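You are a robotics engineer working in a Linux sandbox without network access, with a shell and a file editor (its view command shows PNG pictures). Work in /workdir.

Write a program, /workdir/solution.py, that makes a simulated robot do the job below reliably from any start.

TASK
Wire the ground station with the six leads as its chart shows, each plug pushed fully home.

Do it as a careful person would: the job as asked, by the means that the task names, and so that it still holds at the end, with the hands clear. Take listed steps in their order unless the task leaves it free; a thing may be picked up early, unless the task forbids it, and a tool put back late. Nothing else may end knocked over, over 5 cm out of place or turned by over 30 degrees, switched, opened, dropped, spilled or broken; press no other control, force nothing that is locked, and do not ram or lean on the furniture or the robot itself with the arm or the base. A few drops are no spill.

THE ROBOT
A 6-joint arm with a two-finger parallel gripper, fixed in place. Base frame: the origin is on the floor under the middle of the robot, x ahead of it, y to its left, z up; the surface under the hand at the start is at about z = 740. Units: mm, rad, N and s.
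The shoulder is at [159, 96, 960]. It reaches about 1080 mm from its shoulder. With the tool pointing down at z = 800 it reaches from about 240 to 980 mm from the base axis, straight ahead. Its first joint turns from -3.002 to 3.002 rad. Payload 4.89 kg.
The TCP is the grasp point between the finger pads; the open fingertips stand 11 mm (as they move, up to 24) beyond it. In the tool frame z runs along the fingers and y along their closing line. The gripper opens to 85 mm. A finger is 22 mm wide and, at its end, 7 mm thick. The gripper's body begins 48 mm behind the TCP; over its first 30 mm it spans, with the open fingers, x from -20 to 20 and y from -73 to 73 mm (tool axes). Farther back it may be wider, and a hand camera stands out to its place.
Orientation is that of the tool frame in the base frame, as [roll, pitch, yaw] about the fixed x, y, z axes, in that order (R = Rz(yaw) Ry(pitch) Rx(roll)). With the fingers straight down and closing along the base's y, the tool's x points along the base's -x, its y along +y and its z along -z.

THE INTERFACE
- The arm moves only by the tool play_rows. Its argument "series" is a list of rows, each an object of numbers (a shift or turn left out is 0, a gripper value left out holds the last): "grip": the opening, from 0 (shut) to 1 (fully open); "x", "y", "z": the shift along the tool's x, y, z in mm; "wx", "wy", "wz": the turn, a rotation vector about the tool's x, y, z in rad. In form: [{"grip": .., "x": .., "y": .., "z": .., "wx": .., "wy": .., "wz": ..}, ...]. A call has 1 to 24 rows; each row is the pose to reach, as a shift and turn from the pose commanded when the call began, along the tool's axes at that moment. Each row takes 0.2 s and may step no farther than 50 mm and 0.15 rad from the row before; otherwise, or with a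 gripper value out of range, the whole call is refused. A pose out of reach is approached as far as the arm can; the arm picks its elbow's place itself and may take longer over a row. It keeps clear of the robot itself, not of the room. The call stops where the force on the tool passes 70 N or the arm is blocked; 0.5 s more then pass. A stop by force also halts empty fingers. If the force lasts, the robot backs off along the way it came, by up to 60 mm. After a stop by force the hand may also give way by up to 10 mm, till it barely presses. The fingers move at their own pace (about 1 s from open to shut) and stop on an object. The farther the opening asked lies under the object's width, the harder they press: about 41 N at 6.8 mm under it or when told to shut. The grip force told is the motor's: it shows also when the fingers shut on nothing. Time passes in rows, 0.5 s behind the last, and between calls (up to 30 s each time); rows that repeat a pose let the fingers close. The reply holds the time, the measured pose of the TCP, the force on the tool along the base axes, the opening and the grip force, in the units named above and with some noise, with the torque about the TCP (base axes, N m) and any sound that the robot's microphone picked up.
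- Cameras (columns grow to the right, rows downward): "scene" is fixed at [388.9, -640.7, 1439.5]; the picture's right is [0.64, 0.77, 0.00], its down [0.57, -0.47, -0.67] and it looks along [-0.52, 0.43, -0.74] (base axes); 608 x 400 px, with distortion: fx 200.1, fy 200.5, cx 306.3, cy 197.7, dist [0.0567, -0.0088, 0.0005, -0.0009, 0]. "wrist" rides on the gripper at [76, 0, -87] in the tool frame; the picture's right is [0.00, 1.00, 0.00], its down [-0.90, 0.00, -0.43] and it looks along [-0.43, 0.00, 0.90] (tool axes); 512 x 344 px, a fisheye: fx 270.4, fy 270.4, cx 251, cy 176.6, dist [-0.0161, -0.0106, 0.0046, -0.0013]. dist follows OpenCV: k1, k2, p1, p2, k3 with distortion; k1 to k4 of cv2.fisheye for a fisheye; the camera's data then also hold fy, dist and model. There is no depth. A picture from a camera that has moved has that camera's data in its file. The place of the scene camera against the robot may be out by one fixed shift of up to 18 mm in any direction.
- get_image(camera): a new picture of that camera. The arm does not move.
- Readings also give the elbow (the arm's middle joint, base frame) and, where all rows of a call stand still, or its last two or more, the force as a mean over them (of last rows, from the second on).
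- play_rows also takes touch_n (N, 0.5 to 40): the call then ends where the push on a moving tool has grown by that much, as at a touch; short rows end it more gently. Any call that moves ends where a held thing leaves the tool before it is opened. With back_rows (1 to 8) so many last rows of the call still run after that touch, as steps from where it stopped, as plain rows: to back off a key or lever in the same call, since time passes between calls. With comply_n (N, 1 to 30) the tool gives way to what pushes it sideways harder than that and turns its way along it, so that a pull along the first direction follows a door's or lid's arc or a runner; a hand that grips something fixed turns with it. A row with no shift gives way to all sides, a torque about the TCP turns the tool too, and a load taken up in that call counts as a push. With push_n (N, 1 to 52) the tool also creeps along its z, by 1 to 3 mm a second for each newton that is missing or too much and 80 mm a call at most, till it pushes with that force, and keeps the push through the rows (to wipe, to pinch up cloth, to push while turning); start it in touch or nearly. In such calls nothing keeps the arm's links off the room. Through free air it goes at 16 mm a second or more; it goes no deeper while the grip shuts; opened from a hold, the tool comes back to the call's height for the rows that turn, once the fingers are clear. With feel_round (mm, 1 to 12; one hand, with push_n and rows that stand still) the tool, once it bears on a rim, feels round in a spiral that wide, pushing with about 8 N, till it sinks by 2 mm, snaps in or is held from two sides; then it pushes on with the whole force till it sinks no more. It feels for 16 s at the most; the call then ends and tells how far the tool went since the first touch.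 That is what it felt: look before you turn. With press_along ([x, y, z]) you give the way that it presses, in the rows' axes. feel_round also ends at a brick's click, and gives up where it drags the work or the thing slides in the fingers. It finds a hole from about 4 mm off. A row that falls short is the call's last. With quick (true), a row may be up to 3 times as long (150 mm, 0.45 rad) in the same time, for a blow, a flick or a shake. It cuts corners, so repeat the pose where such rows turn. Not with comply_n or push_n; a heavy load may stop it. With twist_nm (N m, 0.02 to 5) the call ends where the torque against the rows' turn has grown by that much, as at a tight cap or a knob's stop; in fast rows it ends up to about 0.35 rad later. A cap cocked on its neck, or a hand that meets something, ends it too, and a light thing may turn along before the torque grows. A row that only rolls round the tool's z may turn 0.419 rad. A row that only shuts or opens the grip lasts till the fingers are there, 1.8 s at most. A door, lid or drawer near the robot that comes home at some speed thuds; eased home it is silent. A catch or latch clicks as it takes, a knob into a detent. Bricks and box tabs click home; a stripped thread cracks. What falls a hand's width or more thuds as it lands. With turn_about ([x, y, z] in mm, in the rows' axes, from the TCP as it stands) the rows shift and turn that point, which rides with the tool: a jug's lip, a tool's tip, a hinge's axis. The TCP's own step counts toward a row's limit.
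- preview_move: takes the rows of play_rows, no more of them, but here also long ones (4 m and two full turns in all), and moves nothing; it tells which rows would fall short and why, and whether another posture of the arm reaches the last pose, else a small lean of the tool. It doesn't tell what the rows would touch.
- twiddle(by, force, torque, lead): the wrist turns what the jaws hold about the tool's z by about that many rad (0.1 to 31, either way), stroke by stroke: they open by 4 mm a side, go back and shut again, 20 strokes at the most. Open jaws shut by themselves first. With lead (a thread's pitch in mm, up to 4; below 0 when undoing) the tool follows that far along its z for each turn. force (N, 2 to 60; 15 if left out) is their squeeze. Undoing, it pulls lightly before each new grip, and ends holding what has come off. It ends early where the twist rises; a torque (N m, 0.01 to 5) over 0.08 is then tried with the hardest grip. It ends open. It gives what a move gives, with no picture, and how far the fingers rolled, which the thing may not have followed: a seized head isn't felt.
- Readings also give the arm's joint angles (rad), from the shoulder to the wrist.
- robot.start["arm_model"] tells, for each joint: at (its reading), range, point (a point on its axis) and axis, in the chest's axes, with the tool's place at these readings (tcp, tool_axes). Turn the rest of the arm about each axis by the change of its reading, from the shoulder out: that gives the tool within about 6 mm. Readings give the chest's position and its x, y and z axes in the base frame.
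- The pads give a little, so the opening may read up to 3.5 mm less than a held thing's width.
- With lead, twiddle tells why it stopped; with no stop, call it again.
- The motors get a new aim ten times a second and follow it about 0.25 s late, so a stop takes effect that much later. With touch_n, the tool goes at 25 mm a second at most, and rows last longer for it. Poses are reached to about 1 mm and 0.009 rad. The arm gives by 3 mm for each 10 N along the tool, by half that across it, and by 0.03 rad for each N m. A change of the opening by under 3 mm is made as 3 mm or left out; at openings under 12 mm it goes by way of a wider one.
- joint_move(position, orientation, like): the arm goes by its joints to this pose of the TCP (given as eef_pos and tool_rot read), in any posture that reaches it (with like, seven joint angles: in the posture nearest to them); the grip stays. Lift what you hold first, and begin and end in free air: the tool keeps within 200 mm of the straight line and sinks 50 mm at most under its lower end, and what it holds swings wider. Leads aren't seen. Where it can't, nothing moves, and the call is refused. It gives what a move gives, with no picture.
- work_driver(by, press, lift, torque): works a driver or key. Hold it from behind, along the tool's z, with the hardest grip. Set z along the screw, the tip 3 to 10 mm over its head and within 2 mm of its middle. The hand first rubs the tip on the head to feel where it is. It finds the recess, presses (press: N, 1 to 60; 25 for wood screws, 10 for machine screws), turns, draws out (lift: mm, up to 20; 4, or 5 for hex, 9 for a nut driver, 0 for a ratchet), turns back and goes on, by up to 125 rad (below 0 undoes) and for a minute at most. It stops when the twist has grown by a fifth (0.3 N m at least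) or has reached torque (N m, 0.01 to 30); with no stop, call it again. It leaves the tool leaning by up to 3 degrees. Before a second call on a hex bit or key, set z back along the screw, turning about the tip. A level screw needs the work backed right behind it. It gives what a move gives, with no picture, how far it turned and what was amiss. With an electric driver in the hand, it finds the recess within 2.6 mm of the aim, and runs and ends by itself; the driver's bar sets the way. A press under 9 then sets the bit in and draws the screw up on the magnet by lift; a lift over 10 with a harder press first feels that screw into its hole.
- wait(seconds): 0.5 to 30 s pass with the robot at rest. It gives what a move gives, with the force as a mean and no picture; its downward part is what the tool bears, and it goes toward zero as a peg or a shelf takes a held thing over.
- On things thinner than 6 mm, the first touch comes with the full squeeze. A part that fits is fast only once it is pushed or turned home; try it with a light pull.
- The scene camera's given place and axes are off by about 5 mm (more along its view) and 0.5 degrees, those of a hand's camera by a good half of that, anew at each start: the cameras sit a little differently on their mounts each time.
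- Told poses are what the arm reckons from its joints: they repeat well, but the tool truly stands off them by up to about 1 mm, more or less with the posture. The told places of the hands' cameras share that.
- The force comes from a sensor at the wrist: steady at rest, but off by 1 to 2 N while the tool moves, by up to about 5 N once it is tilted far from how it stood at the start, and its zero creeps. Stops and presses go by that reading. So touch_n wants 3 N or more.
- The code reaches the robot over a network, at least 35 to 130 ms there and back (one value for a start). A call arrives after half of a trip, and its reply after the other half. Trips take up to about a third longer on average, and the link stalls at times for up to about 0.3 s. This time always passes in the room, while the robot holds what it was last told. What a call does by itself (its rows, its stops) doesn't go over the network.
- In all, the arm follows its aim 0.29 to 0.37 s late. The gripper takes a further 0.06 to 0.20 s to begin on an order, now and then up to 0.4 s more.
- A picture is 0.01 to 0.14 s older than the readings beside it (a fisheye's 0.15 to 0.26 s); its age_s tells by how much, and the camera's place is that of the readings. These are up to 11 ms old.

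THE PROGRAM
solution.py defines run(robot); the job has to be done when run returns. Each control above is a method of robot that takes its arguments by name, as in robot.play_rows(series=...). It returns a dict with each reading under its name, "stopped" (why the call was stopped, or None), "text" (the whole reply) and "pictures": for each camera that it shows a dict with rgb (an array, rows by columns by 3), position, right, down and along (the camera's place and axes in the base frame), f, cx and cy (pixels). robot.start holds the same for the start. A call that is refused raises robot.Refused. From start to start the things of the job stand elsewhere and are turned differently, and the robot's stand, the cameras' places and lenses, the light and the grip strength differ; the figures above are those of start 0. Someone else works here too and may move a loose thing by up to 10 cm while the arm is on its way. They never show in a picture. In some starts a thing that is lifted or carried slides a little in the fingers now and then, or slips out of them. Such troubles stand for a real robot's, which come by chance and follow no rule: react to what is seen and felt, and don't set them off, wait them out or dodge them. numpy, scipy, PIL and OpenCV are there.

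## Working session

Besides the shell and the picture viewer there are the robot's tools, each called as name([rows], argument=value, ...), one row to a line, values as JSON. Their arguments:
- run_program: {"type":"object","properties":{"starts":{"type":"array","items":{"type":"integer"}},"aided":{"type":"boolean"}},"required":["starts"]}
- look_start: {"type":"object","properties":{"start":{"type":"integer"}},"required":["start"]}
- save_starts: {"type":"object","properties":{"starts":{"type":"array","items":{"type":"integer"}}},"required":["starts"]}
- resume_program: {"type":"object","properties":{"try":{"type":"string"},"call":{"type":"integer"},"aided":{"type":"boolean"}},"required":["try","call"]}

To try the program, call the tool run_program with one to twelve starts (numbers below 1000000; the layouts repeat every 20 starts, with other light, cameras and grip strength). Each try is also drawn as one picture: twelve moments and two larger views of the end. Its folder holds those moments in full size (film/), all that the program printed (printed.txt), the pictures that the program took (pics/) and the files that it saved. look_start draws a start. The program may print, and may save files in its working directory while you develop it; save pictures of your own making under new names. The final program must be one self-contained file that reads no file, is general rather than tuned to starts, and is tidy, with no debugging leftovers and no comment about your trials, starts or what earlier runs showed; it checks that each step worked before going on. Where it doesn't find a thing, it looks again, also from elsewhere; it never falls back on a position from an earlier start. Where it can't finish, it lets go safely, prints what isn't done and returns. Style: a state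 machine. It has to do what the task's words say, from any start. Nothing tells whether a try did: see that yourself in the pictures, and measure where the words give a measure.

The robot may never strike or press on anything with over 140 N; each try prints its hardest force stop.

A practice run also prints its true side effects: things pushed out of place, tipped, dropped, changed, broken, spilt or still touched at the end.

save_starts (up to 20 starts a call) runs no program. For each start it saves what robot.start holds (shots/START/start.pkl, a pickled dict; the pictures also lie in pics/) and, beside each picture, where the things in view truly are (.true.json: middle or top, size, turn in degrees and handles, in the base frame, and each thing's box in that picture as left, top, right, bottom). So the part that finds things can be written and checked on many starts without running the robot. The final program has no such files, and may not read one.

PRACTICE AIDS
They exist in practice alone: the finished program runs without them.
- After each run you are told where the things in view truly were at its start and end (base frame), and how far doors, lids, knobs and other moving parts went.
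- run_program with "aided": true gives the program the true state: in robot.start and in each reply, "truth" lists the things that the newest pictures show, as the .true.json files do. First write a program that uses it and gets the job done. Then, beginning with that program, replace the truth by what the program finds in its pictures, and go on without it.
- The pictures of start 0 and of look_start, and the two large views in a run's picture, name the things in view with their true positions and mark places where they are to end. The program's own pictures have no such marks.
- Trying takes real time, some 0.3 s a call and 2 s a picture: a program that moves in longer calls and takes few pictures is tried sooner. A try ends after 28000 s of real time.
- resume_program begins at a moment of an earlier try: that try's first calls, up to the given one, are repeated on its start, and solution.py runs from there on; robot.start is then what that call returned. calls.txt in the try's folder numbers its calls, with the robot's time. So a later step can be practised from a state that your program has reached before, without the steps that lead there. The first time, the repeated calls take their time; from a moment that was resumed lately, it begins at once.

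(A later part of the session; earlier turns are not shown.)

run_program(starts=[200,201,202,203,204,205,206,207,208,209,210,219])

```text
start 200: the program ran to its end; ended at 1016 s after 709 calls; force stops 0; side effects: none; picture: runs/039_start200/film.png
truly, at the start (base frame, mm): power lead middle [472.0, -188.0, 743.0]; power plug middle [583.0, -222.0, 746.0], turned 62.0 degrees; power plug middle [562.0, -261.0, 746.0], turned 62.0 degrees; power lead middle [273.0, -443.0, 743.0]; power plug middle [382.0, -473.0, 746.0], turned 70.0 degrees; power plug middle [367.0, -515.0, 746.0], turned 70.0 degrees; power lead middle [175.0, -444.0, 743.0]; power plug middle [284.0, -483.0, 746.0], turned 59.0 degrees; power plug middle [262.0, -521.0, 746.0], turned 59.0 degrees; video lead middle [349.0, -299.0, 743.0]; video plug middle [433.0, -381.0, 746.0], turned 35.0 degrees; video plug middle [397.0, -407.0, 746.0], turned 35.0 degrees; video lead middle [101.0, -528.0, 743.0]; video plug middle [207.0, -581.0, 746.0], turned 53.0 degrees; video plug middle [180.0, -616.0, 746.0], turned 53.0 degrees; data lead middle [424.0, -258.0, 742.0]
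truly, at the end (base frame, mm): power lead middle [518.0, -457.0, 869.0]; power plug middle [607.0, -359.0, 797.0], turned 45.0 degrees; power plug middle [420.0, -546.0, 797.0], turned -135.0 degrees; power lead middle [437.0, -594.0, 809.0]; power plug middle [463.0, -504.0, 797.0], turned -136.0 degrees; power plug middle [396.0, -570.0, 797.0], turned -135.0 degrees; power lead middle [379.0, -680.0, 846.0]; power plug middle [371.0, -594.0, 797.0], turned -46.0 degrees; power plug middle [291.0, -675.0, 797.0], turned -135.0 degrees; video lead middle [592.0, -412.0, 837.0]; video plug middle [581.0, -384.0, 795.0], turned 45.0 degrees; video plug middle [510.0, -455.0, 794.0], turned -135.0 degrees; video lead middle [401.0, -584.0, 851.0]; video plug middle [321.0, -645.0, 795.0], turned -135.0 degrees; video plug middle [486.0, -479.0, 795.0], turned 45.0 degrees; data lead middle [609.0, -414.0, 819.0]
All six leads are plugged in.

start 201: the program ran to its end; ended at 1108 s after 787 calls; force stops 0; side effects: none; picture: runs/039_start201/film.png
truly, at the start (base frame, mm): power lead middle [559.0, -223.0, 743.0]; power plug middle [662.0, -277.0, 746.0], turned 51.0 degrees; power plug middle [634.0, -311.0, 746.0], turned 51.0 degrees; power lead middle [354.0, -399.0, 744.0]; power plug middle [421.0, -496.0, 746.0], turned 24.0 degrees; power plug middle [379.0, -510.0, 746.0], turned 26.0 degrees; power lead middle [226.0, -450.0, 743.0]; power plug middle [319.0, -520.0, 746.0], turned 42.0 degrees; power plug middle [287.0, -549.0, 746.0], turned 42.0 degrees; video lead middle [369.0, -353.0, 743.0]; video plug middle [485.0, -379.0, 746.0], turned 67.0 degrees; video plug middle [467.0, -419.0, 746.0], turned 67.0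 degrees; video lead middle [208.0, -522.0, 743.0]; video plug middle [287.0, -610.0, 746.0], turned 31.0 degrees; video plug middle [249.0, -633.0, 746.0], turned 31.0 degrees; data lead middle [458.0, -250.0, 742.0]
truly, at the end (base frame, mm): power lead middle [558.0, -495.0, 867.0]; power plug middle [641.0, -394.0, 797.0], turned -39.0 degrees; power plug middle [456.0, -581.0, 797.0], turned -135.0 degrees; power lead middle [513.0, -618.0, 815.0]; power plug middle [498.0, -539.0, 797.0], turned 45.0 degrees; power plug middle [432.0, -606.0, 797.0], turned -135.0 degrees; power lead middle [416.0, -691.0, 819.0]; power plug middle [407.0, -629.0, 797.0], turned -46.0 degrees; power plug middle [327.0, -710.0, 797.0], turned -134.0 degrees; video lead middle [630.0, -495.0, 816.0]; video plug middle [616.0, -420.0, 795.0], turned -43.0 degrees; video plug middle [546.0, -491.0, 795.0], turned -135.0 degrees; video lead middle [477.0, -637.0, 850.0]; video plug middle [356.0, -680.0, 794.0], turned -135.0 degrees; video plug middle [522.0, -515.0, 795.0], turned -134.0 degrees; data lead middle [646.0, -456.0, 832.0]
All six leads are plugged in.

start 202: the program ran to its end; ended at 1104 s after 767 calls; force stops 0; side effects: none; picture: runs/039_start202/film.png
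truly, at the start (base frame, mm): power lead middle [718.0, -121.0, 743.0]; power plug middle [801.0, -201.0, 746.0], turned 35.0 degrees; power plug middle [765.0, -227.0, 746.0], turned 35.0 degrees; power lead middle [493.0, -434.0, 743.0]; power plug middle [601.0, -476.0, 746.0], turned 58.0 degrees; power plug middle [578.0, -514.0, 746.0], turned 58.0 degrees; power lead middle [350.0, -451.0, 744.0]; power plug middle [465.0, -459.0, 746.0], turned 75.0 degrees; power plug middle [456.0, -494.0, 746.0], turned 79.0 degrees; video lead middle [527.0, -372.0, 743.0]; video plug middle [642.0, -397.0, 746.0], turned 67.0 degrees; video plug middle [625.0, -438.0, 746.0], turned 67.0 degrees; video lead middle [350.0, -501.0, 744.0]; video plug middle [415.0, -598.0, 746.0], turned 23.0 degrees; video plug middle [375.0, -618.0, 746.0], turned 23.0 degrees; data lead middle [632.0, -281.0, 742.0]
truly, at the end (base frame, mm): power lead middle [727.0, -453.0, 871.0]; power plug middle [818.0, -359.0, 797.0], turned 42.0 degrees; power plug middle [632.0, -546.0, 797.0], turned -134.0 degrees; power lead middle [685.0, -584.0, 810.0]; power plug middle [675.0, -503.0, 797.0], turned 44.0 degrees; power plug middle [608.0, -570.0, 797.0], turned -135.0 degrees; power lead middle [598.0, -649.0, 825.0]; power plug middle [584.0, -594.0, 797.0], turned 45.0 degrees; power plug middle [503.0, -674.0, 797.0], turned -135.0 degrees; video lead middle [800.0, -428.0, 826.0]; video plug middle [723.0, -455.0, 795.0], turned -135.0 degrees; video plug middle [793.0, -385.0, 794.0], turned -135.0 degrees; video lead middle [621.0, -586.0, 833.0]; video plug middle [698.0, -479.0, 795.0], turned -135.0 degrees; data lead middle [823.0, -417.0, 824.0]; data plug middle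 [870.0, -308.0, 797.0], turned -136.0 degrees
All six leads are plugged in.

start 203: the program ran to its end; ended at 1086 s after 759 calls; force stops 0; side effects: none; picture: runs/039_start203/film.png
truly, at the start (base frame, mm): power lead middle [542.0, -127.0, 743.0]; power plug middle [636.0, -195.0, 746.0], turned 43.0 degrees; power plug middle [604.0, -225.0, 746.0], turned 43.0 degrees; power lead middle [388.0, -398.0, 743.0]; power plug middle [467.0, -482.0, 746.0], turned 32.0 degrees; power plug middle [430.0, -506.0, 746.0], turned 32.0 degrees; power lead middle [248.0, -406.0, 742.0]; power plug middle [347.0, -467.0, 746.0], turned 47.0 degrees; power plug middle [317.0, -499.0, 746.0], turned 47.0 degrees; video lead middle [458.0, -321.0, 743.0]; video plug middle [549.0, -402.0, 746.0], turned 26.0 degrees; video plug middle [509.0, -421.0, 746.0], turned 26.0 degrees; video lead middle [229.0, -552.0, 743.0]; video plug middle [306.0, -641.0, 746.0], turned 30.0 degrees; video plug middle [268.0, -663.0, 746.0], turned 30.0 degrees; data lead middle [442.0, -238.0, 742.0]
truly, at the end (base frame, mm): power lead middle [607.0, -468.0, 861.0]; power plug middle [677.0, -359.0, 797.0], turned 45.0 degrees; power plug middle [491.0, -546.0, 797.0], turned -136.0 degrees; power lead middle [550.0, -582.0, 816.0]; power plug middle [533.0, -503.0, 797.0], turned 45.0 degrees; power plug middle [467.0, -570.0, 797.0], turned -135.0 degrees; power lead middle [457.0, -659.0, 841.0]; power plug middle [443.0, -594.0, 797.0], turned -45.0 degrees; power plug middle [363.0, -675.0, 797.0], turned -135.0 degrees; video lead middle [673.0, -407.0, 822.0]; video plug middle [581.0, -455.0, 795.0], turned -135.0 degrees; video plug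 middle [652.0, -385.0, 795.0], turned -135.0 degrees; video lead middle [513.0, -601.0, 849.0]; video plug middle [392.0, -645.0, 795.0], turned -135.0 degrees; video plug middle [557.0, -479.0, 795.0], turned -135.0 degrees; data lead middle [682.0, -416.0, 824.0]
All six leads are plugged in.

start 204: the program ran to its end; ended at 1140 s after 833 calls; force stops 0; side effects: none; picture: runs/039_start204/film.png
truly, at the start (base frame, mm): power lead middle [477.0, -188.0, 743.0]; power plug middle [582.0, -237.0, 746.0], turned 54.0 degrees; power plug middle [556.0, -273.0, 746.0], turned 54.0 degrees; power lead middle [265.0, -341.0, 743.0]; power plug middle [360.0, -407.0, 746.0], turned 45.0 degrees; power plug middle [329.0, -438.0, 746.0], turned 45.0 degrees; power lead middle [257.0, -412.0, 743.0]; power plug middle [332.0, -504.0, 746.0], turned 14.0 degrees; power plug middle [289.0, -515.0, 746.0], turned 14.0 degrees; video lead middle [315.0, -394.0, 744.0]; video plug middle [415.0, -455.0, 746.0], turned 46.0 degrees; video plug middle [384.0, -486.0, 746.0], turned 46.0 degrees; video lead middle [131.0, -464.0, 743.0]; video plug middle [190.0, -567.0, 746.0], turned 19.0 degrees; video plug middle [148.0, -581.0, 746.0], turned 19.0 degrees; data lead middle [377.0, -327.0, 742.0]
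truly, at the end (base frame, mm): power lead middle [535.0, -474.0, 863.0]; power plug middle [607.0, -359.0, 797.0], turned 45.0 degrees; power plug middle [420.0, -546.0, 797.0], turned -135.0 degrees; power lead middle [481.0, -580.0, 818.0]; power plug middle [462.0, -503.0, 797.0], turned 46.0 degrees; power plug middle [396.0, -570.0, 797.0], turned -135.0 degrees; power lead middle [374.0, -680.0, 853.0]; power plug middle [372.0, -594.0, 797.0], turned -44.0 degrees; power plug middle [291.0, -675.0, 797.0], turned -135.0 degrees; video lead middle [599.0, -417.0, 835.0]; video plug middle [511.0, -456.0, 795.0], turned -134.0 degrees; video plug middle [581.0, -384.0, 795.0], turned -134.0 degrees; video lead middle [399.0, -593.0, 840.0]; video plug middle [321.0, -645.0, 795.0], turned -135.0 degrees; video plug middle [486.0, -479.0, 795.0], turned 135.0 degrees; data lead middle [604.0, -413.0, 820.0]
All six leads are plugged in.

start 205: the program ran to its end; ended at 966 s after 706 calls; force stops 0; side effects: none; picture: runs/039_start205/film.png
truly, at the start (base frame, mm): power lead middle [692.0, -103.0, 738.0]; power plug middle [733.0, -211.0, 746.0], turned 10.0 degrees; power plug middle [689.0, -219.0, 746.0], turned 10.0 degrees; power lead middle [461.0, -381.0, 743.0]; power plug middle [554.0, -451.0, 746.0], turned 42.0 degrees; power plug middle [521.0, -480.0, 746.0], turned 42.0 degrees; power lead middle [383.0, -395.0, 743.0]; power plug middle [459.0, -483.0, 746.0], turned 30.0 degrees; power plug middle [420.0, -504.0, 746.0], turned 30.0 degrees; video lead middle [517.0, -260.0, 744.0]; video plug middle [598.0, -350.0, 746.0], turned 33.0 degrees; video plug middle [557.0, -369.0, 746.0], turned 31.0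 degrees; video lead middle [227.0, -514.0, 743.0]; video plug middle [329.0, -574.0, 746.0], turned 49.0 degrees; video plug middle [300.0, -607.0, 746.0], turned 49.0 degrees; data lead middle [558.0, -265.0, 744.0]
truly, at the end (base frame, mm): power lead middle [658.0, -454.0, 871.0]; power plug middle [748.0, -359.0, 797.0], turned 44.0 degrees; power plug middle [561.0, -546.0, 797.0], turned -135.0 degrees; power lead middle [619.0, -583.0, 815.0]; power plug middle [604.0, -503.0, 797.0], turned 45.0 degrees; power plug middle [537.0, -570.0, 797.0], turned -135.0 degrees; power lead middle [524.0, -659.0, 830.0]; power plug middle [513.0, -594.0, 797.0], turned -43.0 degrees; power plug middle [433.0, -675.0, 797.0], turned -136.0 degrees; video lead middle [728.0, -427.0, 827.0]; video plug middle [723.0, -385.0, 795.0], turned -45.0 degrees; video plug middle [652.0, -455.0, 795.0], turned -133.0 degrees; video lead middle [550.0, -585.0, 834.0]; video plug middle [462.0, -645.0, 794.0], turned -135.0 degrees; video plug middle [628.0, -479.0, 795.0], turned -135.0 degrees; data lead middle [777.0, -387.0, 818.0]
All six leads are plugged in.

start 206: the program ran to its end; ended at 1055 s after 739 calls; force stops 0; side effects: none; picture: runs/039_start206/film.png
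truly, at the start (base frame, mm): power lead middle [630.0, -160.0, 743.0]; power plug middle [730.0, -218.0, 746.0], turned 49.0 degrees; power plug middle [702.0, -251.0, 746.0], turned 49.0 degrees; power lead middle [412.0, -429.0, 743.0]; power plug middle [527.0, -446.0, 746.0], turned 71.0 degrees; power plug middle [513.0, -488.0, 746.0], turned 70.0 degrees; power lead middle [388.0, -448.0, 745.0]; power plug middle [474.0, -525.0, 746.0], turned 40.0 degrees; power plug middle [439.0, -552.0, 746.0], turned 38.0 degrees; video lead middle [505.0, -278.0, 744.0]; video plug middle [597.0, -353.0, 746.0], turned 41.0 degrees; video plug middle [563.0, -380.0, 746.0], turned 39.0 degrees; video lead middle [274.0, -476.0, 743.0]; video plug middle [364.0, -553.0, 746.0], turned 39.0 degrees; video plug middle [330.0, -580.0, 746.0], turned 39.0 degrees; data lead middle [519.0, -216.0, 743.0]
truly, at the end (base frame, mm): power lead middle [625.0, -582.0, 835.0]; power plug middle [604.0, -503.0, 797.0], turned 45.0 degrees; power plug middle [537.0, -570.0, 797.0], turned -135.0 degrees; power lead middle [650.0, -462.0, 832.0]; power plug middle [748.0, -359.0, 797.0], turned -45.0 degrees; power plug middle [561.0, -546.0, 797.0], turned 141.0 degrees; power lead middle [521.0, -686.0, 854.0]; power plug middle [433.0, -675.0, 797.0], turned -135.0 degrees; power plug middle [513.0, -594.0, 797.0], turned 177.0 degrees; video lead middle [739.0, -411.0, 824.0]; video plug middle [652.0, -455.0, 795.0], turned -134.0 degrees; video plug middle [722.0, -384.0, 795.0], turned -135.0 degrees; video lead middle [577.0, -604.0, 851.0]; video plug middle [462.0, -645.0, 794.0], turned -135.0 degrees; video plug middle [628.0, -479.0, 795.0], turned 136.0 degrees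; data lead middle [753.0, -417.0, 823.0]
All six leads are plugged in.

start 207: the program ran to its end; ended at 1042 s after 727 calls; force stops 0; side effects: none; picture: runs/039_start207/film.png
truly, at the start (base frame, mm): power lead middle [546.0, -300.0, 743.0]; power plug middle [656.0, -339.0, 746.0], turned 59.0 degrees; power plug middle [633.0, -377.0, 746.0], turned 59.0 degrees; power lead middle [389.0, -468.0, 743.0]; power plug middle [451.0, -566.0, 746.0], turned 21.0 degrees; power plug middle [410.0, -581.0, 746.0], turned 22.0 degrees; power lead middle [242.0, -518.0, 743.0]; power plug middle [329.0, -594.0, 746.0], turned 38.0 degrees; power plug middle [295.0, -621.0, 746.0], turned 38.0 degrees; video lead middle [386.0, -398.0, 744.0]; video plug middle [481.0, -454.0, 746.0], turned 39.0 degrees; video plug middle [458.0, -502.0, 746.0], turned 45.0 degrees; video lead middle [119.0, -586.0, 742.0]; video plug middle [215.0, -654.0, 746.0], turned 44.0 degrees; video plug middle [183.0, -685.0, 746.0], turned 44.0 degrees; data lead middle [461.0, -370.0, 742.0]
truly, at the end (base frame, mm): power lead middle [563.0, -575.0, 868.0]; power plug middle [642.0, -465.0, 797.0], turned 45.0 degrees; power plug middle [455.0, -652.0, 797.0], turned -135.0 degrees; power lead middle [514.0, -688.0, 814.0]; power plug middle [498.0, -609.0, 797.0], turned 45.0 degrees; power plug middle [432.0, -677.0, 797.0], turned -135.0 degrees; power lead middle [421.0, -763.0, 831.0]; power plug middle [407.0, -700.0, 797.0], turned -46.0 degrees; power plug middle [327.0, -781.0, 797.0], turned -135.0 degrees; video lead middle [630.0, -565.0, 816.0]; video plug middle [617.0, -491.0, 794.0], turned -44.0 degrees; video plug middle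 [546.0, -561.0, 795.0], turned -135.0 degrees; video lead middle [478.0, -708.0, 848.0]; video plug middle [356.0, -751.0, 794.0], turned -135.0 degrees; video plug middle [522.0, -585.0, 794.0], turned -135.0 degrees; data lead middle [647.0, -527.0, 833.0]
All six leads are plugged in.

start 208: the program ran to its end; ended at 996 s after 706 calls; force stops 0; side effects: none; picture: runs/039_start208/film.png
truly, at the start (base frame, mm): power lead middle [513.0, -232.0, 743.0]; power plug middle [602.0, -307.0, 746.0], turned 39.0 degrees; power plug middle [567.0, -334.0, 746.0], turned 39.0 degrees; power lead middle [275.0, -435.0, 743.0]; power plug middle [367.0, -506.0, 746.0], turned 41.0 degrees; power plug middle [333.0, -535.0, 746.0], turned 41.0 degrees; power lead middle [197.0, -533.0, 743.0]; power plug middle [305.0, -576.0, 746.0], turned 57.0 degrees; power plug middle [281.0, -613.0, 746.0], turned 57.0 degrees; video lead middle [379.0, -399.0, 743.0]; video plug middle [481.0, -459.0, 746.0], turned 49.0 degrees; video plug middle [452.0, -492.0, 746.0], turned 49.0 degrees; video lead middle [140.0, -565.0, 744.0]; video plug middle [204.0, -665.0, 746.0], turned 21.0 degrees; video plug middle [163.0, -681.0, 746.0], turned 21.0 degrees; data lead middle [370.0, -319.0, 742.0]
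truly, at the end (base frame, mm): power lead middle [521.0, -528.0, 871.0]; power plug middle [607.0, -430.0, 797.0], turned 45.0 degrees; power plug middle [421.0, -617.0, 797.0], turned -135.0 degrees; power lead middle [475.0, -655.0, 811.0]; power plug middle [462.0, -574.0, 797.0], turned 44.0 degrees; power plug middle [396.0, -641.0, 797.0], turned -135.0 degrees; power lead middle [384.0, -731.0, 842.0]; power plug middle [372.0, -664.0, 797.0], turned -45.0 degrees; power plug middle [291.0, -745.0, 797.0], turned -135.0 degrees; video lead middle [587.0, -484.0, 832.0]; video plug middle [581.0, -455.0, 795.0], turned 45.0 degrees; video plug middle [511.0, -526.0, 794.0], turned -134.0 degrees; video lead middle [441.0, -672.0, 853.0]; video plug middle [486.0, -550.0, 795.0], turned -136.0 degrees; data lead middle [609.0, -483.0, 810.0]; data plug middle [657.0, -379.0, 797.0], turned -135.0 degrees
All six leads are plugged in.

start 209: the program ran to its end; ended at 1304 s after 871 calls; force stops 0; side effects: none; picture: runs/039_start209/film.png
truly, at the start (base frame, mm): power lead middle [604.0, -92.0, 743.0]; power plug middle [716.0, -122.0, 746.0], turned 64.0 degrees; power plug middle [697.0, -161.0, 746.0], turned 64.0 degrees; power lead middle [379.0, -269.0, 743.0]; power plug middle [485.0, -316.0, 746.0], turned 55.0 degrees; power plug middle [460.0, -352.0, 746.0], turned 55.0 degrees; power lead middle [292.0, -322.0, 743.0]; power plug middle [385.0, -392.0, 746.0], turned 42.0 degrees; power plug middle [353.0, -421.0, 746.0], turned 42.0 degrees; video lead middle [440.0, -195.0, 743.0]; video plug middle [553.0, -231.0, 746.0], turned 62.0 degrees; video plug middle [532.0, -269.0, 746.0], turned 62.0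 degrees; video lead middle [302.0, -411.0, 743.0]; video plug middle [384.0, -499.0, 746.0], turned 23.0 degrees; video plug middle [343.0, -516.0, 746.0], turned 23.0 degrees; data lead middle [505.0, -140.0, 742.0]
truly, at the end (base frame, mm): power lead middle [631.0, -359.0, 867.0]; power plug middle [712.0, -253.0, 797.0], turned 45.0 degrees; power plug middle [526.0, -440.0, 797.0], turned -135.0 degrees; power lead middle [490.0, -547.0, 823.0]; power plug middle [478.0, -488.0, 797.0], turned 3.0 degrees; power plug middle [397.0, -568.0, 797.0], turned -135.0 degrees; power lead middle [530.0, -434.0, 800.0]; power plug middle [502.0, -464.0, 797.0], turned -44.0 degrees; power plug middle [569.0, -397.0, 797.0], turned 136.0 degrees; video lead middle [711.0, -337.0, 824.0]; video plug middle [687.0, -278.0, 795.0], turned 45.0 degrees; video plug middle [617.0, -349.0, 795.0], turned -135.0 degrees; video lead middle [543.0, -491.0, 850.0]; video plug middle [592.0, -373.0, 795.0], turned -44.0 degrees; video plug middle [427.0, -539.0, 795.0], turned -135.0 degrees; data lead middle [716.0, -305.0, 823.0]
All six leads are plugged in.

start 210: the program ran to its end; ended at 1075 s after 717 calls; force stops 0; side effects: none; picture: runs/039_start210/film.png
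truly, at the start (base frame, mm): power lead middle [641.0, -134.0, 743.0]; power plug middle [719.0, -220.0, 746.0], turned 31.0 degrees; power plug middle [682.0, -243.0, 746.0], turned 31.0 degrees; power lead middle [350.0, -352.0, 744.0]; power plug middle [457.0, -398.0, 746.0], turned 57.0 degrees; power plug middle [432.0, -434.0, 746.0], turned 53.0 degrees; power lead middle [319.0, -359.0, 743.0]; power plug middle [387.0, -452.0, 746.0], turned 25.0 degrees; power plug middle [346.0, -473.0, 746.0], turned 24.0 degrees; video lead middle [471.0, -267.0, 743.0]; video plug middle [552.0, -353.0, 746.0], turned 32.0 degrees; video plug middle [515.0, -377.0, 746.0], turned 32.0 degrees; video lead middle [239.0, -536.0, 743.0]; video plug middle [330.0, -611.0, 746.0], turned 40.0 degrees; video plug middle [297.0, -639.0, 746.0], turned 40.0 degrees; data lead middle [525.0, -150.0, 742.0]
truly, at the end (base frame, mm): power lead middle [604.0, -416.0, 820.0]; power plug middle [712.0, -324.0, 797.0], turned -46.0 degrees; power plug middle [526.0, -511.0, 797.0], turned -134.0 degrees; power lead middle [576.0, -552.0, 816.0]; power plug middle [569.0, -468.0, 797.0], turned -44.0 degrees; power plug middle [502.0, -535.0, 797.0], turned -135.0 degrees; power lead middle [496.0, -613.0, 822.0]; power plug middle [478.0, -559.0, 797.0], turned 45.0 degrees; power plug middle [398.0, -640.0, 797.0], turned -135.0 degrees; video lead middle [704.0, -376.0, 824.0]; video plug middle [617.0, -420.0, 795.0], turned -135.0 degrees; video plug middle [687.0, -349.0, 795.0], turned -135.0 degrees; video lead middle [508.0, -552.0, 839.0]; video plug middle [427.0, -610.0, 795.0], turned -135.0 degrees; video plug middle [593.0, -444.0, 794.0], turned 135.0 degrees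; data lead middle [717.0, -380.0, 820.0]
All six leads are plugged in.

start 219: the program ran to its end; ended at 999 s after 704 calls; force stops 0; side effects: none; picture: runs/039_start219/film.png
truly, at the start (base frame, mm): power lead middle [644.0, -102.0, 742.0]; power plug middle [684.0, -210.0, 746.0], turned 9.0 degrees; power plug middle [641.0, -217.0, 746.0], turned 9.0 degrees; power lead middle [393.0, -372.0, 743.0]; power plug middle [502.0, -410.0, 746.0], turned 60.0 degrees; power plug middle [480.0, -448.0, 746.0], turned 60.0 degrees; power lead middle [358.0, -444.0, 743.0]; power plug middle [449.0, -515.0, 746.0], turned 41.0 degrees; power plug middle [416.0, -544.0, 746.0], turned 41.0 degrees; video lead middle [564.0, -278.0, 746.0]; video plug middle [600.0, -389.0, 746.0], turned 7.0 degrees; video plug middle [556.0, -395.0, 746.0], turned 7.0 degrees; video lead middle [332.0, -527.0, 743.0]; video plug middle [403.0, -621.0, 746.0], turned 26.0 degrees; video plug middle [363.0, -641.0, 746.0], turned 26.0 degrees; data lead middle [476.0, -260.0, 742.0]
truly, at the end (base frame, mm): power lead middle [637.0, -445.0, 817.0]; power plug middle [747.0, -360.0, 797.0], turned -47.0 degrees; power plug middle [561.0, -546.0, 797.0], turned -135.0 degrees; power lead middle [621.0, -584.0, 820.0]; power plug middle [604.0, -504.0, 797.0], turned 45.0 degrees; power plug middle [537.0, -570.0, 797.0], turned -135.0 degrees; power lead middle [523.0, -685.0, 853.0]; power plug middle [433.0, -675.0, 797.0], turned -135.0 degrees; power plug middle [513.0, -594.0, 797.0], turned -161.0 degrees; video lead middle [734.0, -458.0, 847.0]; video plug middle [652.0, -455.0, 795.0], turned 45.0 degrees; video plug middle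 [723.0, -385.0, 795.0], turned 135.0 degrees; video lead middle [580.0, -600.0, 860.0]; video plug middle [462.0, -645.0, 795.0], turned -134.0 degrees; video plug middle [628.0, -479.0, 795.0], turned -135.0 degrees; data lead middle [751.0, -388.0, 829.0]
All six leads are plugged in.
```

run_program(starts=[211,212,213,214,215,216,217,218,5019,70003,81234,999995])

```text
start 211: the program ran to its end; ended at 1088 s after 707 calls; force stops 0; side effects: none; picture: runs/040_start211/film.png
truly, at the start (base frame, mm): power lead middle [623.0, -151.0, 743.0]; power plug middle [730.0, -197.0, 746.0], turned 59.0 degrees; power plug middle [704.0, -232.0, 746.0], turned 54.0 degrees; power lead middle [362.0, -367.0, 743.0]; power plug middle [471.0, -405.0, 746.0], turned 63.0 degrees; power plug middle [454.0, -434.0, 746.0], turned 62.0 degrees; power lead middle [349.0, -341.0, 745.0]; power plug middle [391.0, -448.0, 746.0], turned 6.0 degrees; power plug middle [349.0, -458.0, 746.0], turned 13.0 degrees; video lead middle [445.0, -336.0, 744.0]; video plug middle [565.0, -348.0, 746.0], turned 76.0 degrees; video plug middle [549.0, -386.0, 746.0], turned 73.0 degrees; video lead middle [184.0, -489.0, 743.0]; video plug middle [301.0, -499.0, 746.0], turned 74.0 degrees; video plug middle [289.0, -542.0, 746.0], turned 74.0 degrees; data lead middle [550.0, -192.0, 742.0]
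truly, at the end (base frame, mm): power lead middle [646.0, -449.0, 859.0]; power plug middle [713.0, -324.0, 797.0], turned 45.0 degrees; power plug middle [526.0, -511.0, 797.0], turned -135.0 degrees; power lead middle [581.0, -549.0, 813.0]; power plug middle [569.0, -468.0, 797.0], turned 45.0 degrees; power plug middle [502.0, -535.0, 797.0], turned -135.0 degrees; power lead middle [503.0, -608.0, 841.0]; power plug middle [397.0, -639.0, 797.0], turned -135.0 degrees; power plug middle [479.0, -559.0, 797.0], turned -135.0 degrees; video lead middle [638.0, -360.0, 799.0]; video plug middle [687.0, -349.0, 795.0], turned -47.0 degrees; video plug middle [617.0, -420.0, 794.0], turned -134.0 degrees; video lead middle [544.0, -562.0, 849.0]; video plug middle [592.0, -444.0, 795.0], turned -45.0 degrees; video plug middle [427.0, -609.0, 795.0], turned -135.0 degrees; data lead middle [717.0, -380.0, 824.0]
All six leads are plugged in.

start 212: the program ran to its end; ended at 1043 s after 703 calls; force stops 0; side effects: none; picture: runs/040_start212/film.png
truly, at the start (base frame, mm): power lead middle [544.0, -136.0, 743.0]; power plug middle [650.0, -185.0, 746.0], turned 54.0 degrees; power plug middle [624.0, -221.0, 746.0], turned 54.0 degrees; power lead middle [280.0, -361.0, 743.0]; power plug middle [394.0, -377.0, 746.0], turned 71.0 degrees; power plug middle [380.0, -419.0, 746.0], turned 71.0 degrees; power lead middle [245.0, -432.0, 743.0]; power plug middle [357.0, -464.0, 746.0], turned 63.0 degrees; power plug middle [336.0, -503.0, 746.0], turned 63.0 degrees; video lead middle [407.0, -235.0, 745.0]; video plug middle [473.0, -333.0, 746.0], turned 23.0 degrees; video plug middle [432.0, -350.0, 746.0], turned 25.0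 degrees; video lead middle [175.0, -511.0, 743.0]; video plug middle [284.0, -557.0, 746.0], turned 56.0 degrees; video plug middle [259.0, -594.0, 746.0], turned 56.0 degrees; data lead middle [454.0, -260.0, 743.0]
truly, at the end (base frame, mm): power lead middle [563.0, -433.0, 868.0]; power plug middle [642.0, -324.0, 797.0], turned 45.0 degrees; power plug middle [455.0, -511.0, 797.0], turned -135.0 degrees; power lead middle [514.0, -548.0, 818.0]; power plug middle [498.0, -468.0, 797.0], turned 44.0 degrees; power plug middle [431.0, -535.0, 797.0], turned -135.0 degrees; power lead middle [419.0, -624.0, 841.0]; power plug middle [407.0, -558.0, 797.0], turned -43.0 degrees; power plug middle [327.0, -639.0, 797.0], turned -135.0 degrees; video lead middle [629.0, -382.0, 825.0]; video plug middle [546.0, -420.0, 794.0], turned -135.0 degrees; video plug middle [616.0, -349.0, 795.0], turned -135.0 degrees; video lead middle [433.0, -542.0, 817.0]; video plug middle [522.0, -444.0, 795.0], turned 134.0 degrees; data lead middle [647.0, -382.0, 826.0]; data plug middle [693.0, -273.0, 797.0], turned -135.0 degrees
All six leads are plugged in.

start 213: the program ran to its end; ended at 1073 s after 764 calls; force stops 0; side effects: none; picture: runs/040_start213/film.png
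truly, at the start (base frame, mm): power lead middle [572.0, -222.0, 743.0]; power plug middle [688.0, -222.0, 746.0], turned 79.0 degrees; power plug middle [680.0, -266.0, 746.0], turned 79.0 degrees; power lead middle [477.0, -397.0, 743.0]; power plug middle [576.0, -458.0, 746.0], turned 48.0 degrees; power plug middle [546.0, -490.0, 746.0], turned 48.0 degrees; power lead middle [395.0, -477.0, 743.0]; power plug middle [490.0, -542.0, 746.0], turned 45.0 degrees; power plug middle [459.0, -573.0, 746.0], turned 45.0 degrees; video lead middle [544.0, -343.0, 743.0]; video plug middle [646.0, -402.0, 746.0], turned 49.0 degrees; video plug middle [617.0, -436.0, 746.0], turned 49.0 degrees; video lead middle [298.0, -509.0, 743.0]; video plug middle [392.0, -580.0, 746.0], turned 42.0 degrees; video plug middle [359.0, -610.0, 746.0], turned 42.0 degrees; data lead middle [496.0, -270.0, 742.0]
truly, at the end (base frame, mm): power lead middle [717.0, -516.0, 860.0]; power plug middle [783.0, -394.0, 797.0], turned 45.0 degrees; power plug middle [597.0, -582.0, 797.0], turned -135.0 degrees; power lead middle [656.0, -619.0, 816.0]; power plug middle [639.0, -539.0, 797.0], turned 45.0 degrees; power plug middle [573.0, -606.0, 797.0], turned -135.0 degrees; power lead middle [558.0, -709.0, 852.0]; power plug middle [549.0, -629.0, 797.0], turned -44.0 degrees; power plug middle [468.0, -710.0, 797.0], turned -135.0 degrees; video lead middle [774.0, -455.0, 837.0]; video plug middle [758.0, -420.0, 795.0], turned -45.0 degrees; video plug middle [687.0, -491.0, 795.0], turned -135.0 degrees; video lead middle [575.0, -613.0, 818.0]; video plug middle [498.0, -680.0, 794.0], turned -135.0 degrees; video plug middle [663.0, -515.0, 795.0], turned 135.0 degrees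; data lead middle [815.0, -454.0, 848.0]
All six leads are plugged in.

start 214: the program ran to its end; ended at 1197 s after 813 calls; force stops 0; side effects: none; picture: runs/040_start214/film.png
truly, at the start (base frame, mm): power lead middle [444.0, -124.0, 743.0]; power plug middle [551.0, -169.0, 746.0], turned 56.0 degrees; power plug middle [526.0, -206.0, 746.0], turned 56.0 degrees; power lead middle [274.0, -334.0, 745.0]; power plug middle [341.0, -421.0, 746.0], turned 21.0 degrees; power plug middle [306.0, -450.0, 746.0], turned 26.0 degrees; power lead middle [180.0, -413.0, 743.0]; power plug middle [268.0, -489.0, 746.0], turned 38.0 degrees; power plug middle [233.0, -516.0, 746.0], turned 38.0 degrees; video lead middle [290.0, -300.0, 743.0]; video plug middle [407.0, -319.0, 746.0], turned 69.0 degrees; video plug middle [392.0, -360.0, 746.0], turned 70.0 degrees; video lead middle [117.0, -480.0, 743.0]; video plug middle [171.0, -585.0, 746.0], turned 16.0 degrees; video plug middle [129.0, -598.0, 746.0], turned 16.0 degrees; data lead middle [389.0, -190.0, 742.0]
truly, at the end (base frame, mm): power lead middle [487.0, -428.0, 869.0]; power plug middle [571.0, -324.0, 797.0], turned 45.0 degrees; power plug middle [385.0, -511.0, 797.0], turned -135.0 degrees; power lead middle [440.0, -550.0, 815.0]; power plug middle [427.0, -468.0, 797.0], turned 45.0 degrees; power plug middle [361.0, -535.0, 797.0], turned -135.0 degrees; power lead middle [343.0, -645.0, 849.0]; power plug middle [336.0, -559.0, 797.0], turned -44.0 degrees; power plug middle [256.0, -639.0, 797.0], turned -135.0 degrees; video lead middle [366.0, -531.0, 849.0]; video plug middle [451.0, -444.0, 795.0], turned 44.0 degrees; video plug middle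 [286.0, -609.0, 795.0], turned 45.0 degrees; video lead middle [555.0, -389.0, 827.0]; video plug middle [475.0, -420.0, 795.0], turned -135.0 degrees; video plug middle [545.0, -349.0, 795.0], turned -135.0 degrees; data lead middle [577.0, -383.0, 831.0]
All six leads are plugged in.

start 215: the program ran to its end; ended at 1043 s after 714 calls; force stops 0; side effects: none; picture: runs/040_start215/film.png
truly, at the start (base frame, mm): power lead middle [450.0, -179.0, 742.0]; power plug middle [538.0, -255.0, 746.0], turned 38.0 degrees; power plug middle [503.0, -282.0, 746.0], turned 38.0 degrees; power lead middle [253.0, -401.0, 742.0]; power plug middle [360.0, -448.0, 746.0], turned 55.0 degrees; power plug middle [334.0, -484.0, 746.0], turned 55.0 degrees; power lead middle [255.0, -505.0, 743.0]; power plug middle [352.0, -569.0, 746.0], turned 46.0 degrees; power plug middle [322.0, -600.0, 746.0], turned 46.0 degrees; video lead middle [364.0, -403.0, 743.0]; video plug middle [474.0, -447.0, 746.0], turned 57.0 degrees; video plug middle [450.0, -484.0, 746.0], turned 57.0 degrees; video lead middle [161.0, -522.0, 743.0]; video plug middle [228.0, -620.0, 746.0], turned 24.0 degrees; video plug middle [188.0, -638.0, 746.0], turned 24.0 degrees; data lead middle [434.0, -297.0, 742.0]
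truly, at the end (base frame, mm): power lead middle [539.0, -549.0, 861.0]; power plug middle [607.0, -430.0, 797.0], turned -46.0 degrees; power plug middle [420.0, -617.0, 797.0], turned -134.0 degrees; power lead middle [487.0, -627.0, 832.0]; power plug middle [462.0, -574.0, 797.0], turned 45.0 degrees; power plug middle [396.0, -641.0, 797.0], turned -135.0 degrees; power lead middle [376.0, -723.0, 818.0]; power plug middle [372.0, -665.0, 797.0], turned -45.0 degrees; power plug middle [291.0, -745.0, 797.0], turned -134.0 degrees; video lead middle [586.0, -524.0, 813.0]; video plug middle [581.0, -455.0, 795.0], turned -45.0 degrees; video plug middle [511.0, -526.0, 795.0], turned -135.0 degrees; video lead middle [442.0, -671.0, 850.0]; video plug middle [321.0, -716.0, 794.0], turned -135.0 degrees; video plug middle [486.0, -550.0, 795.0], turned -135.0 degrees; data lead middle [612.0, -488.0, 825.0]
All six leads are plugged in.

start 216: the program ran to its end; ended at 1063 s after 732 calls; force stops 0; side effects: none; picture: runs/040_start216/film.png
truly, at the start (base frame, mm): power lead middle [559.0, -60.0, 742.0]; power plug middle [639.0, -145.0, 746.0], turned 32.0 degrees; power plug middle [601.0, -168.0, 746.0], turned 32.0 degrees; power lead middle [412.0, -375.0, 743.0]; power plug middle [512.0, -435.0, 746.0], turned 48.0 degrees; power plug middle [482.0, -468.0, 746.0], turned 48.0 degrees; power lead middle [259.0, -434.0, 743.0]; power plug middle [374.0, -446.0, 746.0], turned 73.0 degrees; power plug middle [361.0, -488.0, 746.0], turned 73.0 degrees; video lead middle [501.0, -270.0, 743.0]; video plug middle [589.0, -348.0, 746.0], turned 38.0 degrees; video plug middle [555.0, -375.0, 746.0], turned 38.0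 degrees; video lead middle [258.0, -525.0, 743.0]; video plug middle [349.0, -600.0, 746.0], turned 40.0 degrees; video plug middle [315.0, -628.0, 746.0], turned 40.0 degrees; data lead middle [526.0, -193.0, 742.0]
truly, at the end (base frame, mm): power lead middle [609.0, -410.0, 814.0]; power plug middle [713.0, -324.0, 797.0], turned -136.0 degrees; power plug middle [526.0, -511.0, 797.0], turned -134.0 degrees; power lead middle [584.0, -548.0, 815.0]; power plug middle [568.0, -468.0, 797.0], turned 44.0 degrees; power plug middle [502.0, -535.0, 797.0], turned -135.0 degrees; power lead middle [487.0, -621.0, 822.0]; power plug middle [478.0, -559.0, 797.0], turned -46.0 degrees; power plug middle [397.0, -639.0, 797.0], turned -135.0 degrees; video lead middle [699.0, -377.0, 852.0]; video plug middle [616.0, -420.0, 795.0], turned -134.0 degrees; video plug middle [687.0, -349.0, 795.0], turned -135.0 degrees; video lead middle [515.0, -549.0, 832.0]; video plug middle [427.0, -610.0, 794.0], turned -135.0 degrees; video plug middle [592.0, -444.0, 795.0], turned -135.0 degrees; data lead middle [721.0, -376.0, 821.0]
All six leads are plugged in.

start 217: the program ran to its end; ended at 1354 s after 890 calls; force stops 0; side effects: none; picture: runs/040_start217/film.png
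truly, at the start (base frame, mm): power lead middle [539.0, -219.0, 742.0]; power plug middle [622.0, -299.0, 746.0], turned 35.0 degrees; power plug middle [586.0, -324.0, 746.0], turned 35.0 degrees; power lead middle [369.0, -482.0, 743.0]; power plug middle [466.0, -546.0, 746.0], turned 45.0 degrees; power plug middle [435.0, -578.0, 746.0], turned 45.0 degrees; power lead middle [262.0, -574.0, 743.0]; power plug middle [372.0, -613.0, 746.0], turned 60.0 degrees; power plug middle [349.0, -651.0, 746.0], turned 60.0 degrees; video lead middle [496.0, -371.0, 743.0]; video plug middle [546.0, -482.0, 746.0], turned 14.0 degrees; video plug middle [500.0, -485.0, 746.0], turned 16.0 degrees; video lead middle [270.0, -638.0, 743.0]; video plug middle [339.0, -734.0, 746.0], turned 25.0 degrees; video plug middle [299.0, -753.0, 746.0], turned 25.0 degrees; data lead middle [534.0, -350.0, 743.0]
truly, at the end (base frame, mm): power lead middle [645.0, -585.0, 866.0]; power plug middle [713.0, -465.0, 797.0], turned 45.0 degrees; power plug middle [526.0, -652.0, 797.0], turned -135.0 degrees; power lead middle [586.0, -692.0, 821.0]; power plug middle [502.0, -676.0, 797.0], turned -135.0 degrees; power plug middle [569.0, -610.0, 797.0], turned -135.0 degrees; power lead middle [485.0, -761.0, 816.0]; power plug middle [478.0, -700.0, 797.0], turned -45.0 degrees; power plug middle [397.0, -780.0, 797.0], turned -135.0 degrees; video lead middle [693.0, -530.0, 840.0]; video plug middle [617.0, -561.0, 795.0], turned 45.0 degrees; video plug middle [687.0, -491.0, 795.0], turned 135.0 degrees; video lead middle [549.0, -708.0, 845.0]; video plug middle [593.0, -586.0, 795.0], turned -134.0 degrees; data lead middle [717.0, -521.0, 818.0]; data plug middle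 [642.0, -536.0, 797.0], turned -135.0 degrees
All six leads are plugged in.

start 218: the program ran to its end; ended at 1115 s after 856 calls; force stops 0; side effects: none; picture: runs/040_start218/film.png
truly, at the start (base frame, mm): power lead middle [476.0, -165.0, 743.0]; power plug middle [592.0, -172.0, 746.0], turned 75.0 degrees; power plug middle [581.0, -214.0, 746.0], turned 75.0 degrees; power lead middle [309.0, -367.0, 743.0]; power plug middle [410.0, -414.0, 746.0], turned 63.0 degrees; power plug middle [390.0, -454.0, 746.0], turned 63.0 degrees; power lead middle [202.0, -389.0, 743.0]; power plug middle [316.0, -413.0, 746.0], turned 68.0 degrees; power plug middle [299.0, -453.0, 746.0], turned 66.0 degrees; video lead middle [378.0, -322.0, 743.0]; video plug middle [486.0, -370.0, 746.0], turned 55.0 degrees; video plug middle [461.0, -406.0, 746.0], turned 55.0 degrees; video lead middle [150.0, -383.0, 744.0]; video plug middle [217.0, -480.0, 746.0], turned 28.0 degrees; video plug middle [177.0, -499.0, 746.0], turned 24.0 degrees; data lead middle [408.0, -261.0, 742.0]
truly, at the end (base frame, mm): power lead middle [561.0, -431.0, 868.0]; power plug middle [642.0, -323.0, 797.0], turned 45.0 degrees; power plug middle [455.0, -511.0, 797.0], turned -135.0 degrees; power lead middle [512.0, -545.0, 809.0]; power plug middle [498.0, -468.0, 797.0], turned 45.0 degrees; power plug middle [432.0, -535.0, 797.0], turned -135.0 degrees; power lead middle [416.0, -645.0, 851.0]; power plug middle [408.0, -559.0, 797.0], turned -44.0 degrees; power plug middle [327.0, -640.0, 797.0], turned -135.0 degrees; video lead middle [628.0, -383.0, 822.0]; video plug middle [546.0, -420.0, 794.0], turned -135.0 degrees; video plug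 middle [617.0, -349.0, 794.0], turned -135.0 degrees; video lead middle [437.0, -550.0, 837.0]; video plug middle [522.0, -444.0, 795.0], turned 41.0 degrees; data lead middle [646.0, -379.0, 817.0]; data plug middle [693.0, -273.0, 797.0], turned -136.0 degrees
All six leads are plugged in.

start 5019: the program ran to its end; ended at 1420 s after 947 calls; force stops 0; side effects: none; picture: runs/040_start5019/film.png
truly, at the start (base frame, mm): power lead middle [644.0, -102.0, 742.0]; power plug middle [684.0, -210.0, 746.0], turned 9.0 degrees; power plug middle [641.0, -217.0, 746.0], turned 9.0 degrees; power lead middle [393.0, -372.0, 743.0]; power plug middle [502.0, -410.0, 746.0], turned 60.0 degrees; power plug middle [480.0, -448.0, 746.0], turned 60.0 degrees; power lead middle [358.0, -444.0, 743.0]; power plug middle [449.0, -515.0, 746.0], turned 41.0 degrees; power plug middle [416.0, -544.0, 746.0], turned 41.0 degrees; video lead middle [564.0, -278.0, 746.0]; video plug middle [600.0, -389.0, 746.0], turned 7.0 degrees; video plug middle [556.0, -395.0, 746.0], turned 7.0 degrees; video lead middle [332.0, -527.0, 743.0]; video plug middle [403.0, -621.0, 746.0], turned 26.0 degrees; video plug middle [363.0, -641.0, 746.0], turned 26.0 degrees; data lead middle [476.0, -260.0, 742.0]
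truly, at the end (base frame, mm): power lead middle [653.0, -449.0, 869.0]; power plug middle [748.0, -359.0, 797.0], turned 45.0 degrees; power plug middle [561.0, -546.0, 797.0], turned -135.0 degrees; power lead middle [615.0, -585.0, 812.0]; power plug middle [604.0, -503.0, 797.0], turned 45.0 degrees; power plug middle [537.0, -570.0, 797.0], turned -135.0 degrees; power lead middle [533.0, -643.0, 859.0]; power plug middle [433.0, -675.0, 797.0], turned -134.0 degrees; power plug middle [513.0, -594.0, 797.0], turned -135.0 degrees; video lead middle [520.0, -582.0, 814.0]; video plug middle [628.0, -479.0, 795.0], turned -45.0 degrees; video lead middle [736.0, -417.0, 819.0]; video plug middle [652.0, -455.0, 795.0], turned -135.0 degrees; video plug middle [722.0, -384.0, 795.0], turned -135.0 degrees; data lead middle [753.0, -358.0, 802.0]; data plug middle [677.0, -430.0, 797.0], turned 45.0 degrees
All six leads are plugged in.

start 70003: the program ran to its end; ended at 972 s after 704 calls; force stops 0; side effects: none; picture: runs/040_start70003/film.png
truly, at the start (base frame, mm): power lead middle [542.0, -127.0, 743.0]; power plug middle [636.0, -195.0, 746.0], turned 43.0 degrees; power plug middle [604.0, -225.0, 746.0], turned 43.0 degrees; power lead middle [388.0, -398.0, 743.0]; power plug middle [467.0, -482.0, 746.0], turned 32.0 degrees; power plug middle [430.0, -506.0, 746.0], turned 32.0 degrees; power lead middle [248.0, -406.0, 742.0]; power plug middle [347.0, -467.0, 746.0], turned 47.0 degrees; power plug middle [317.0, -499.0, 746.0], turned 47.0 degrees; video lead middle [458.0, -321.0, 743.0]; video plug middle [549.0, -402.0, 746.0], turned 26.0 degrees; video plug middle [509.0, -421.0, 746.0], turned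 26.0 degrees; video lead middle [229.0, -552.0, 743.0]; video plug middle [306.0, -641.0, 746.0], turned 30.0 degrees; video plug middle [268.0, -663.0, 746.0], turned 30.0 degrees; data lead middle [442.0, -238.0, 742.0]
truly, at the end (base frame, mm): power lead middle [605.0, -467.0, 864.0]; power plug middle [677.0, -359.0, 797.0], turned 45.0 degrees; power plug middle [491.0, -546.0, 797.0], turned -134.0 degrees; power lead middle [549.0, -583.0, 818.0]; power plug middle [533.0, -503.0, 797.0], turned 45.0 degrees; power plug middle [467.0, -570.0, 797.0], turned -135.0 degrees; power lead middle [452.0, -657.0, 821.0]; power plug middle [443.0, -594.0, 797.0], turned -45.0 degrees; power plug middle [362.0, -675.0, 797.0], turned -135.0 degrees; video lead middle [672.0, -408.0, 823.0]; video plug middle [581.0, -455.0, 795.0], turned -134.0 degrees; video plug middle [652.0, -385.0, 794.0], turned -135.0 degrees; video lead middle [513.0, -601.0, 847.0]; video plug middle [392.0, -645.0, 795.0], turned -135.0 degrees; video plug middle [557.0, -479.0, 795.0], turned -135.0 degrees; data lead middle [684.0, -416.0, 831.0]
All six leads are plugged in.

start 81234: the program ran to its end; ended at 1085 s after 769 calls; force stops 0; side effects: none; picture: runs/040_start81234/film.png
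truly, at the start (base frame, mm): power lead middle [444.0, -124.0, 743.0]; power plug middle [551.0, -169.0, 746.0], turned 56.0 degrees; power plug middle [526.0, -206.0, 746.0], turned 56.0 degrees; power lead middle [274.0, -334.0, 745.0]; power plug middle [341.0, -421.0, 746.0], turned 21.0 degrees; power plug middle [306.0, -450.0, 746.0], turned 26.0 degrees; power lead middle [180.0, -413.0, 743.0]; power plug middle [268.0, -489.0, 746.0], turned 38.0 degrees; power plug middle [233.0, -516.0, 746.0], turned 38.0 degrees; video lead middle [290.0, -300.0, 743.0]; video plug middle [407.0, -319.0, 746.0], turned 69.0 degrees; video plug middle [392.0, -360.0, 746.0], turned 70.0 degrees; video lead middle [117.0, -480.0, 743.0]; video plug middle [171.0, -585.0, 746.0], turned 16.0 degrees; video plug middle [129.0, -598.0, 746.0], turned 16.0 degrees; data lead middle [389.0, -190.0, 742.0]
truly, at the end (base frame, mm): power lead middle [486.0, -427.0, 869.0]; power plug middle [571.0, -323.0, 797.0], turned 45.0 degrees; power plug middle [385.0, -511.0, 797.0], turned -135.0 degrees; power lead middle [439.0, -553.0, 817.0]; power plug middle [427.0, -468.0, 797.0], turned 11.0 degrees; power plug middle [361.0, -535.0, 797.0], turned -135.0 degrees; power lead middle [344.0, -646.0, 849.0]; power plug middle [337.0, -559.0, 797.0], turned -45.0 degrees; power plug middle [257.0, -640.0, 797.0], turned -135.0 degrees; video lead middle [365.0, -532.0, 849.0]; video plug middle [451.0, -444.0, 795.0], turned 45.0 degrees; video plug middle [286.0, -609.0, 794.0], turned 45.0 degrees; video lead middle [552.0, -396.0, 826.0]; video plug middle [475.0, -420.0, 794.0], turned -135.0 degrees; video plug middle [546.0, -349.0, 795.0], turned -135.0 degrees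; data lead middle [576.0, -383.0, 829.0]
All six leads are plugged in.

start 999995: the program ran to its end; ended at 1037 s after 709 calls; force stops 0; side effects: none; picture: runs/040_start999995/film.png
truly, at the start (base frame, mm): power lead middle [450.0, -179.0, 742.0]; power plug middle [538.0, -255.0, 746.0], turned 38.0 degrees; power plug middle [503.0, -282.0, 746.0], turned 38.0 degrees; power lead middle [254.0, -401.0, 742.0]; power plug middle [360.0, -448.0, 746.0], turned 55.0 degrees; power plug middle [334.0, -484.0, 746.0], turned 55.0 degrees; power lead middle [255.0, -505.0, 743.0]; power plug middle [352.0, -569.0, 746.0], turned 46.0 degrees; power plug middle [322.0, -600.0, 746.0], turned 46.0 degrees; video lead middle [364.0, -403.0, 743.0]; video plug middle [474.0, -447.0, 746.0], turned 57.0 degrees; video plug middle [450.0, -484.0, 746.0], turned 57.0 degrees; video lead middle [162.0, -522.0, 743.0]; video plug middle [229.0, -620.0, 746.0], turned 24.0 degrees; video plug middle [188.0, -637.0, 746.0], turned 24.0 degrees; data lead middle [434.0, -297.0, 742.0]
truly, at the end (base frame, mm): power lead middle [540.0, -549.0, 859.0]; power plug middle [607.0, -430.0, 797.0], turned -44.0 degrees; power plug middle [420.0, -617.0, 797.0], turned -134.0 degrees; power lead middle [488.0, -627.0, 833.0]; power plug middle [462.0, -574.0, 797.0], turned 45.0 degrees; power plug middle [396.0, -641.0, 797.0], turned -135.0 degrees; power lead middle [377.0, -725.0, 824.0]; power plug middle [372.0, -665.0, 797.0], turned -45.0 degrees; power plug middle [291.0, -745.0, 797.0], turned -135.0 degrees; video lead middle [591.0, -513.0, 809.0]; video plug middle [581.0, -455.0, 795.0], turned 45.0 degrees; video plug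 middle [511.0, -526.0, 794.0], turned -135.0 degrees; video lead middle [442.0, -671.0, 850.0]; video plug middle [321.0, -716.0, 794.0], turned -135.0 degrees; video plug middle [486.0, -550.0, 795.0], turned -136.0 degrees; data lead middle [610.0, -487.0, 820.0]
All six leads are plugged in.
```

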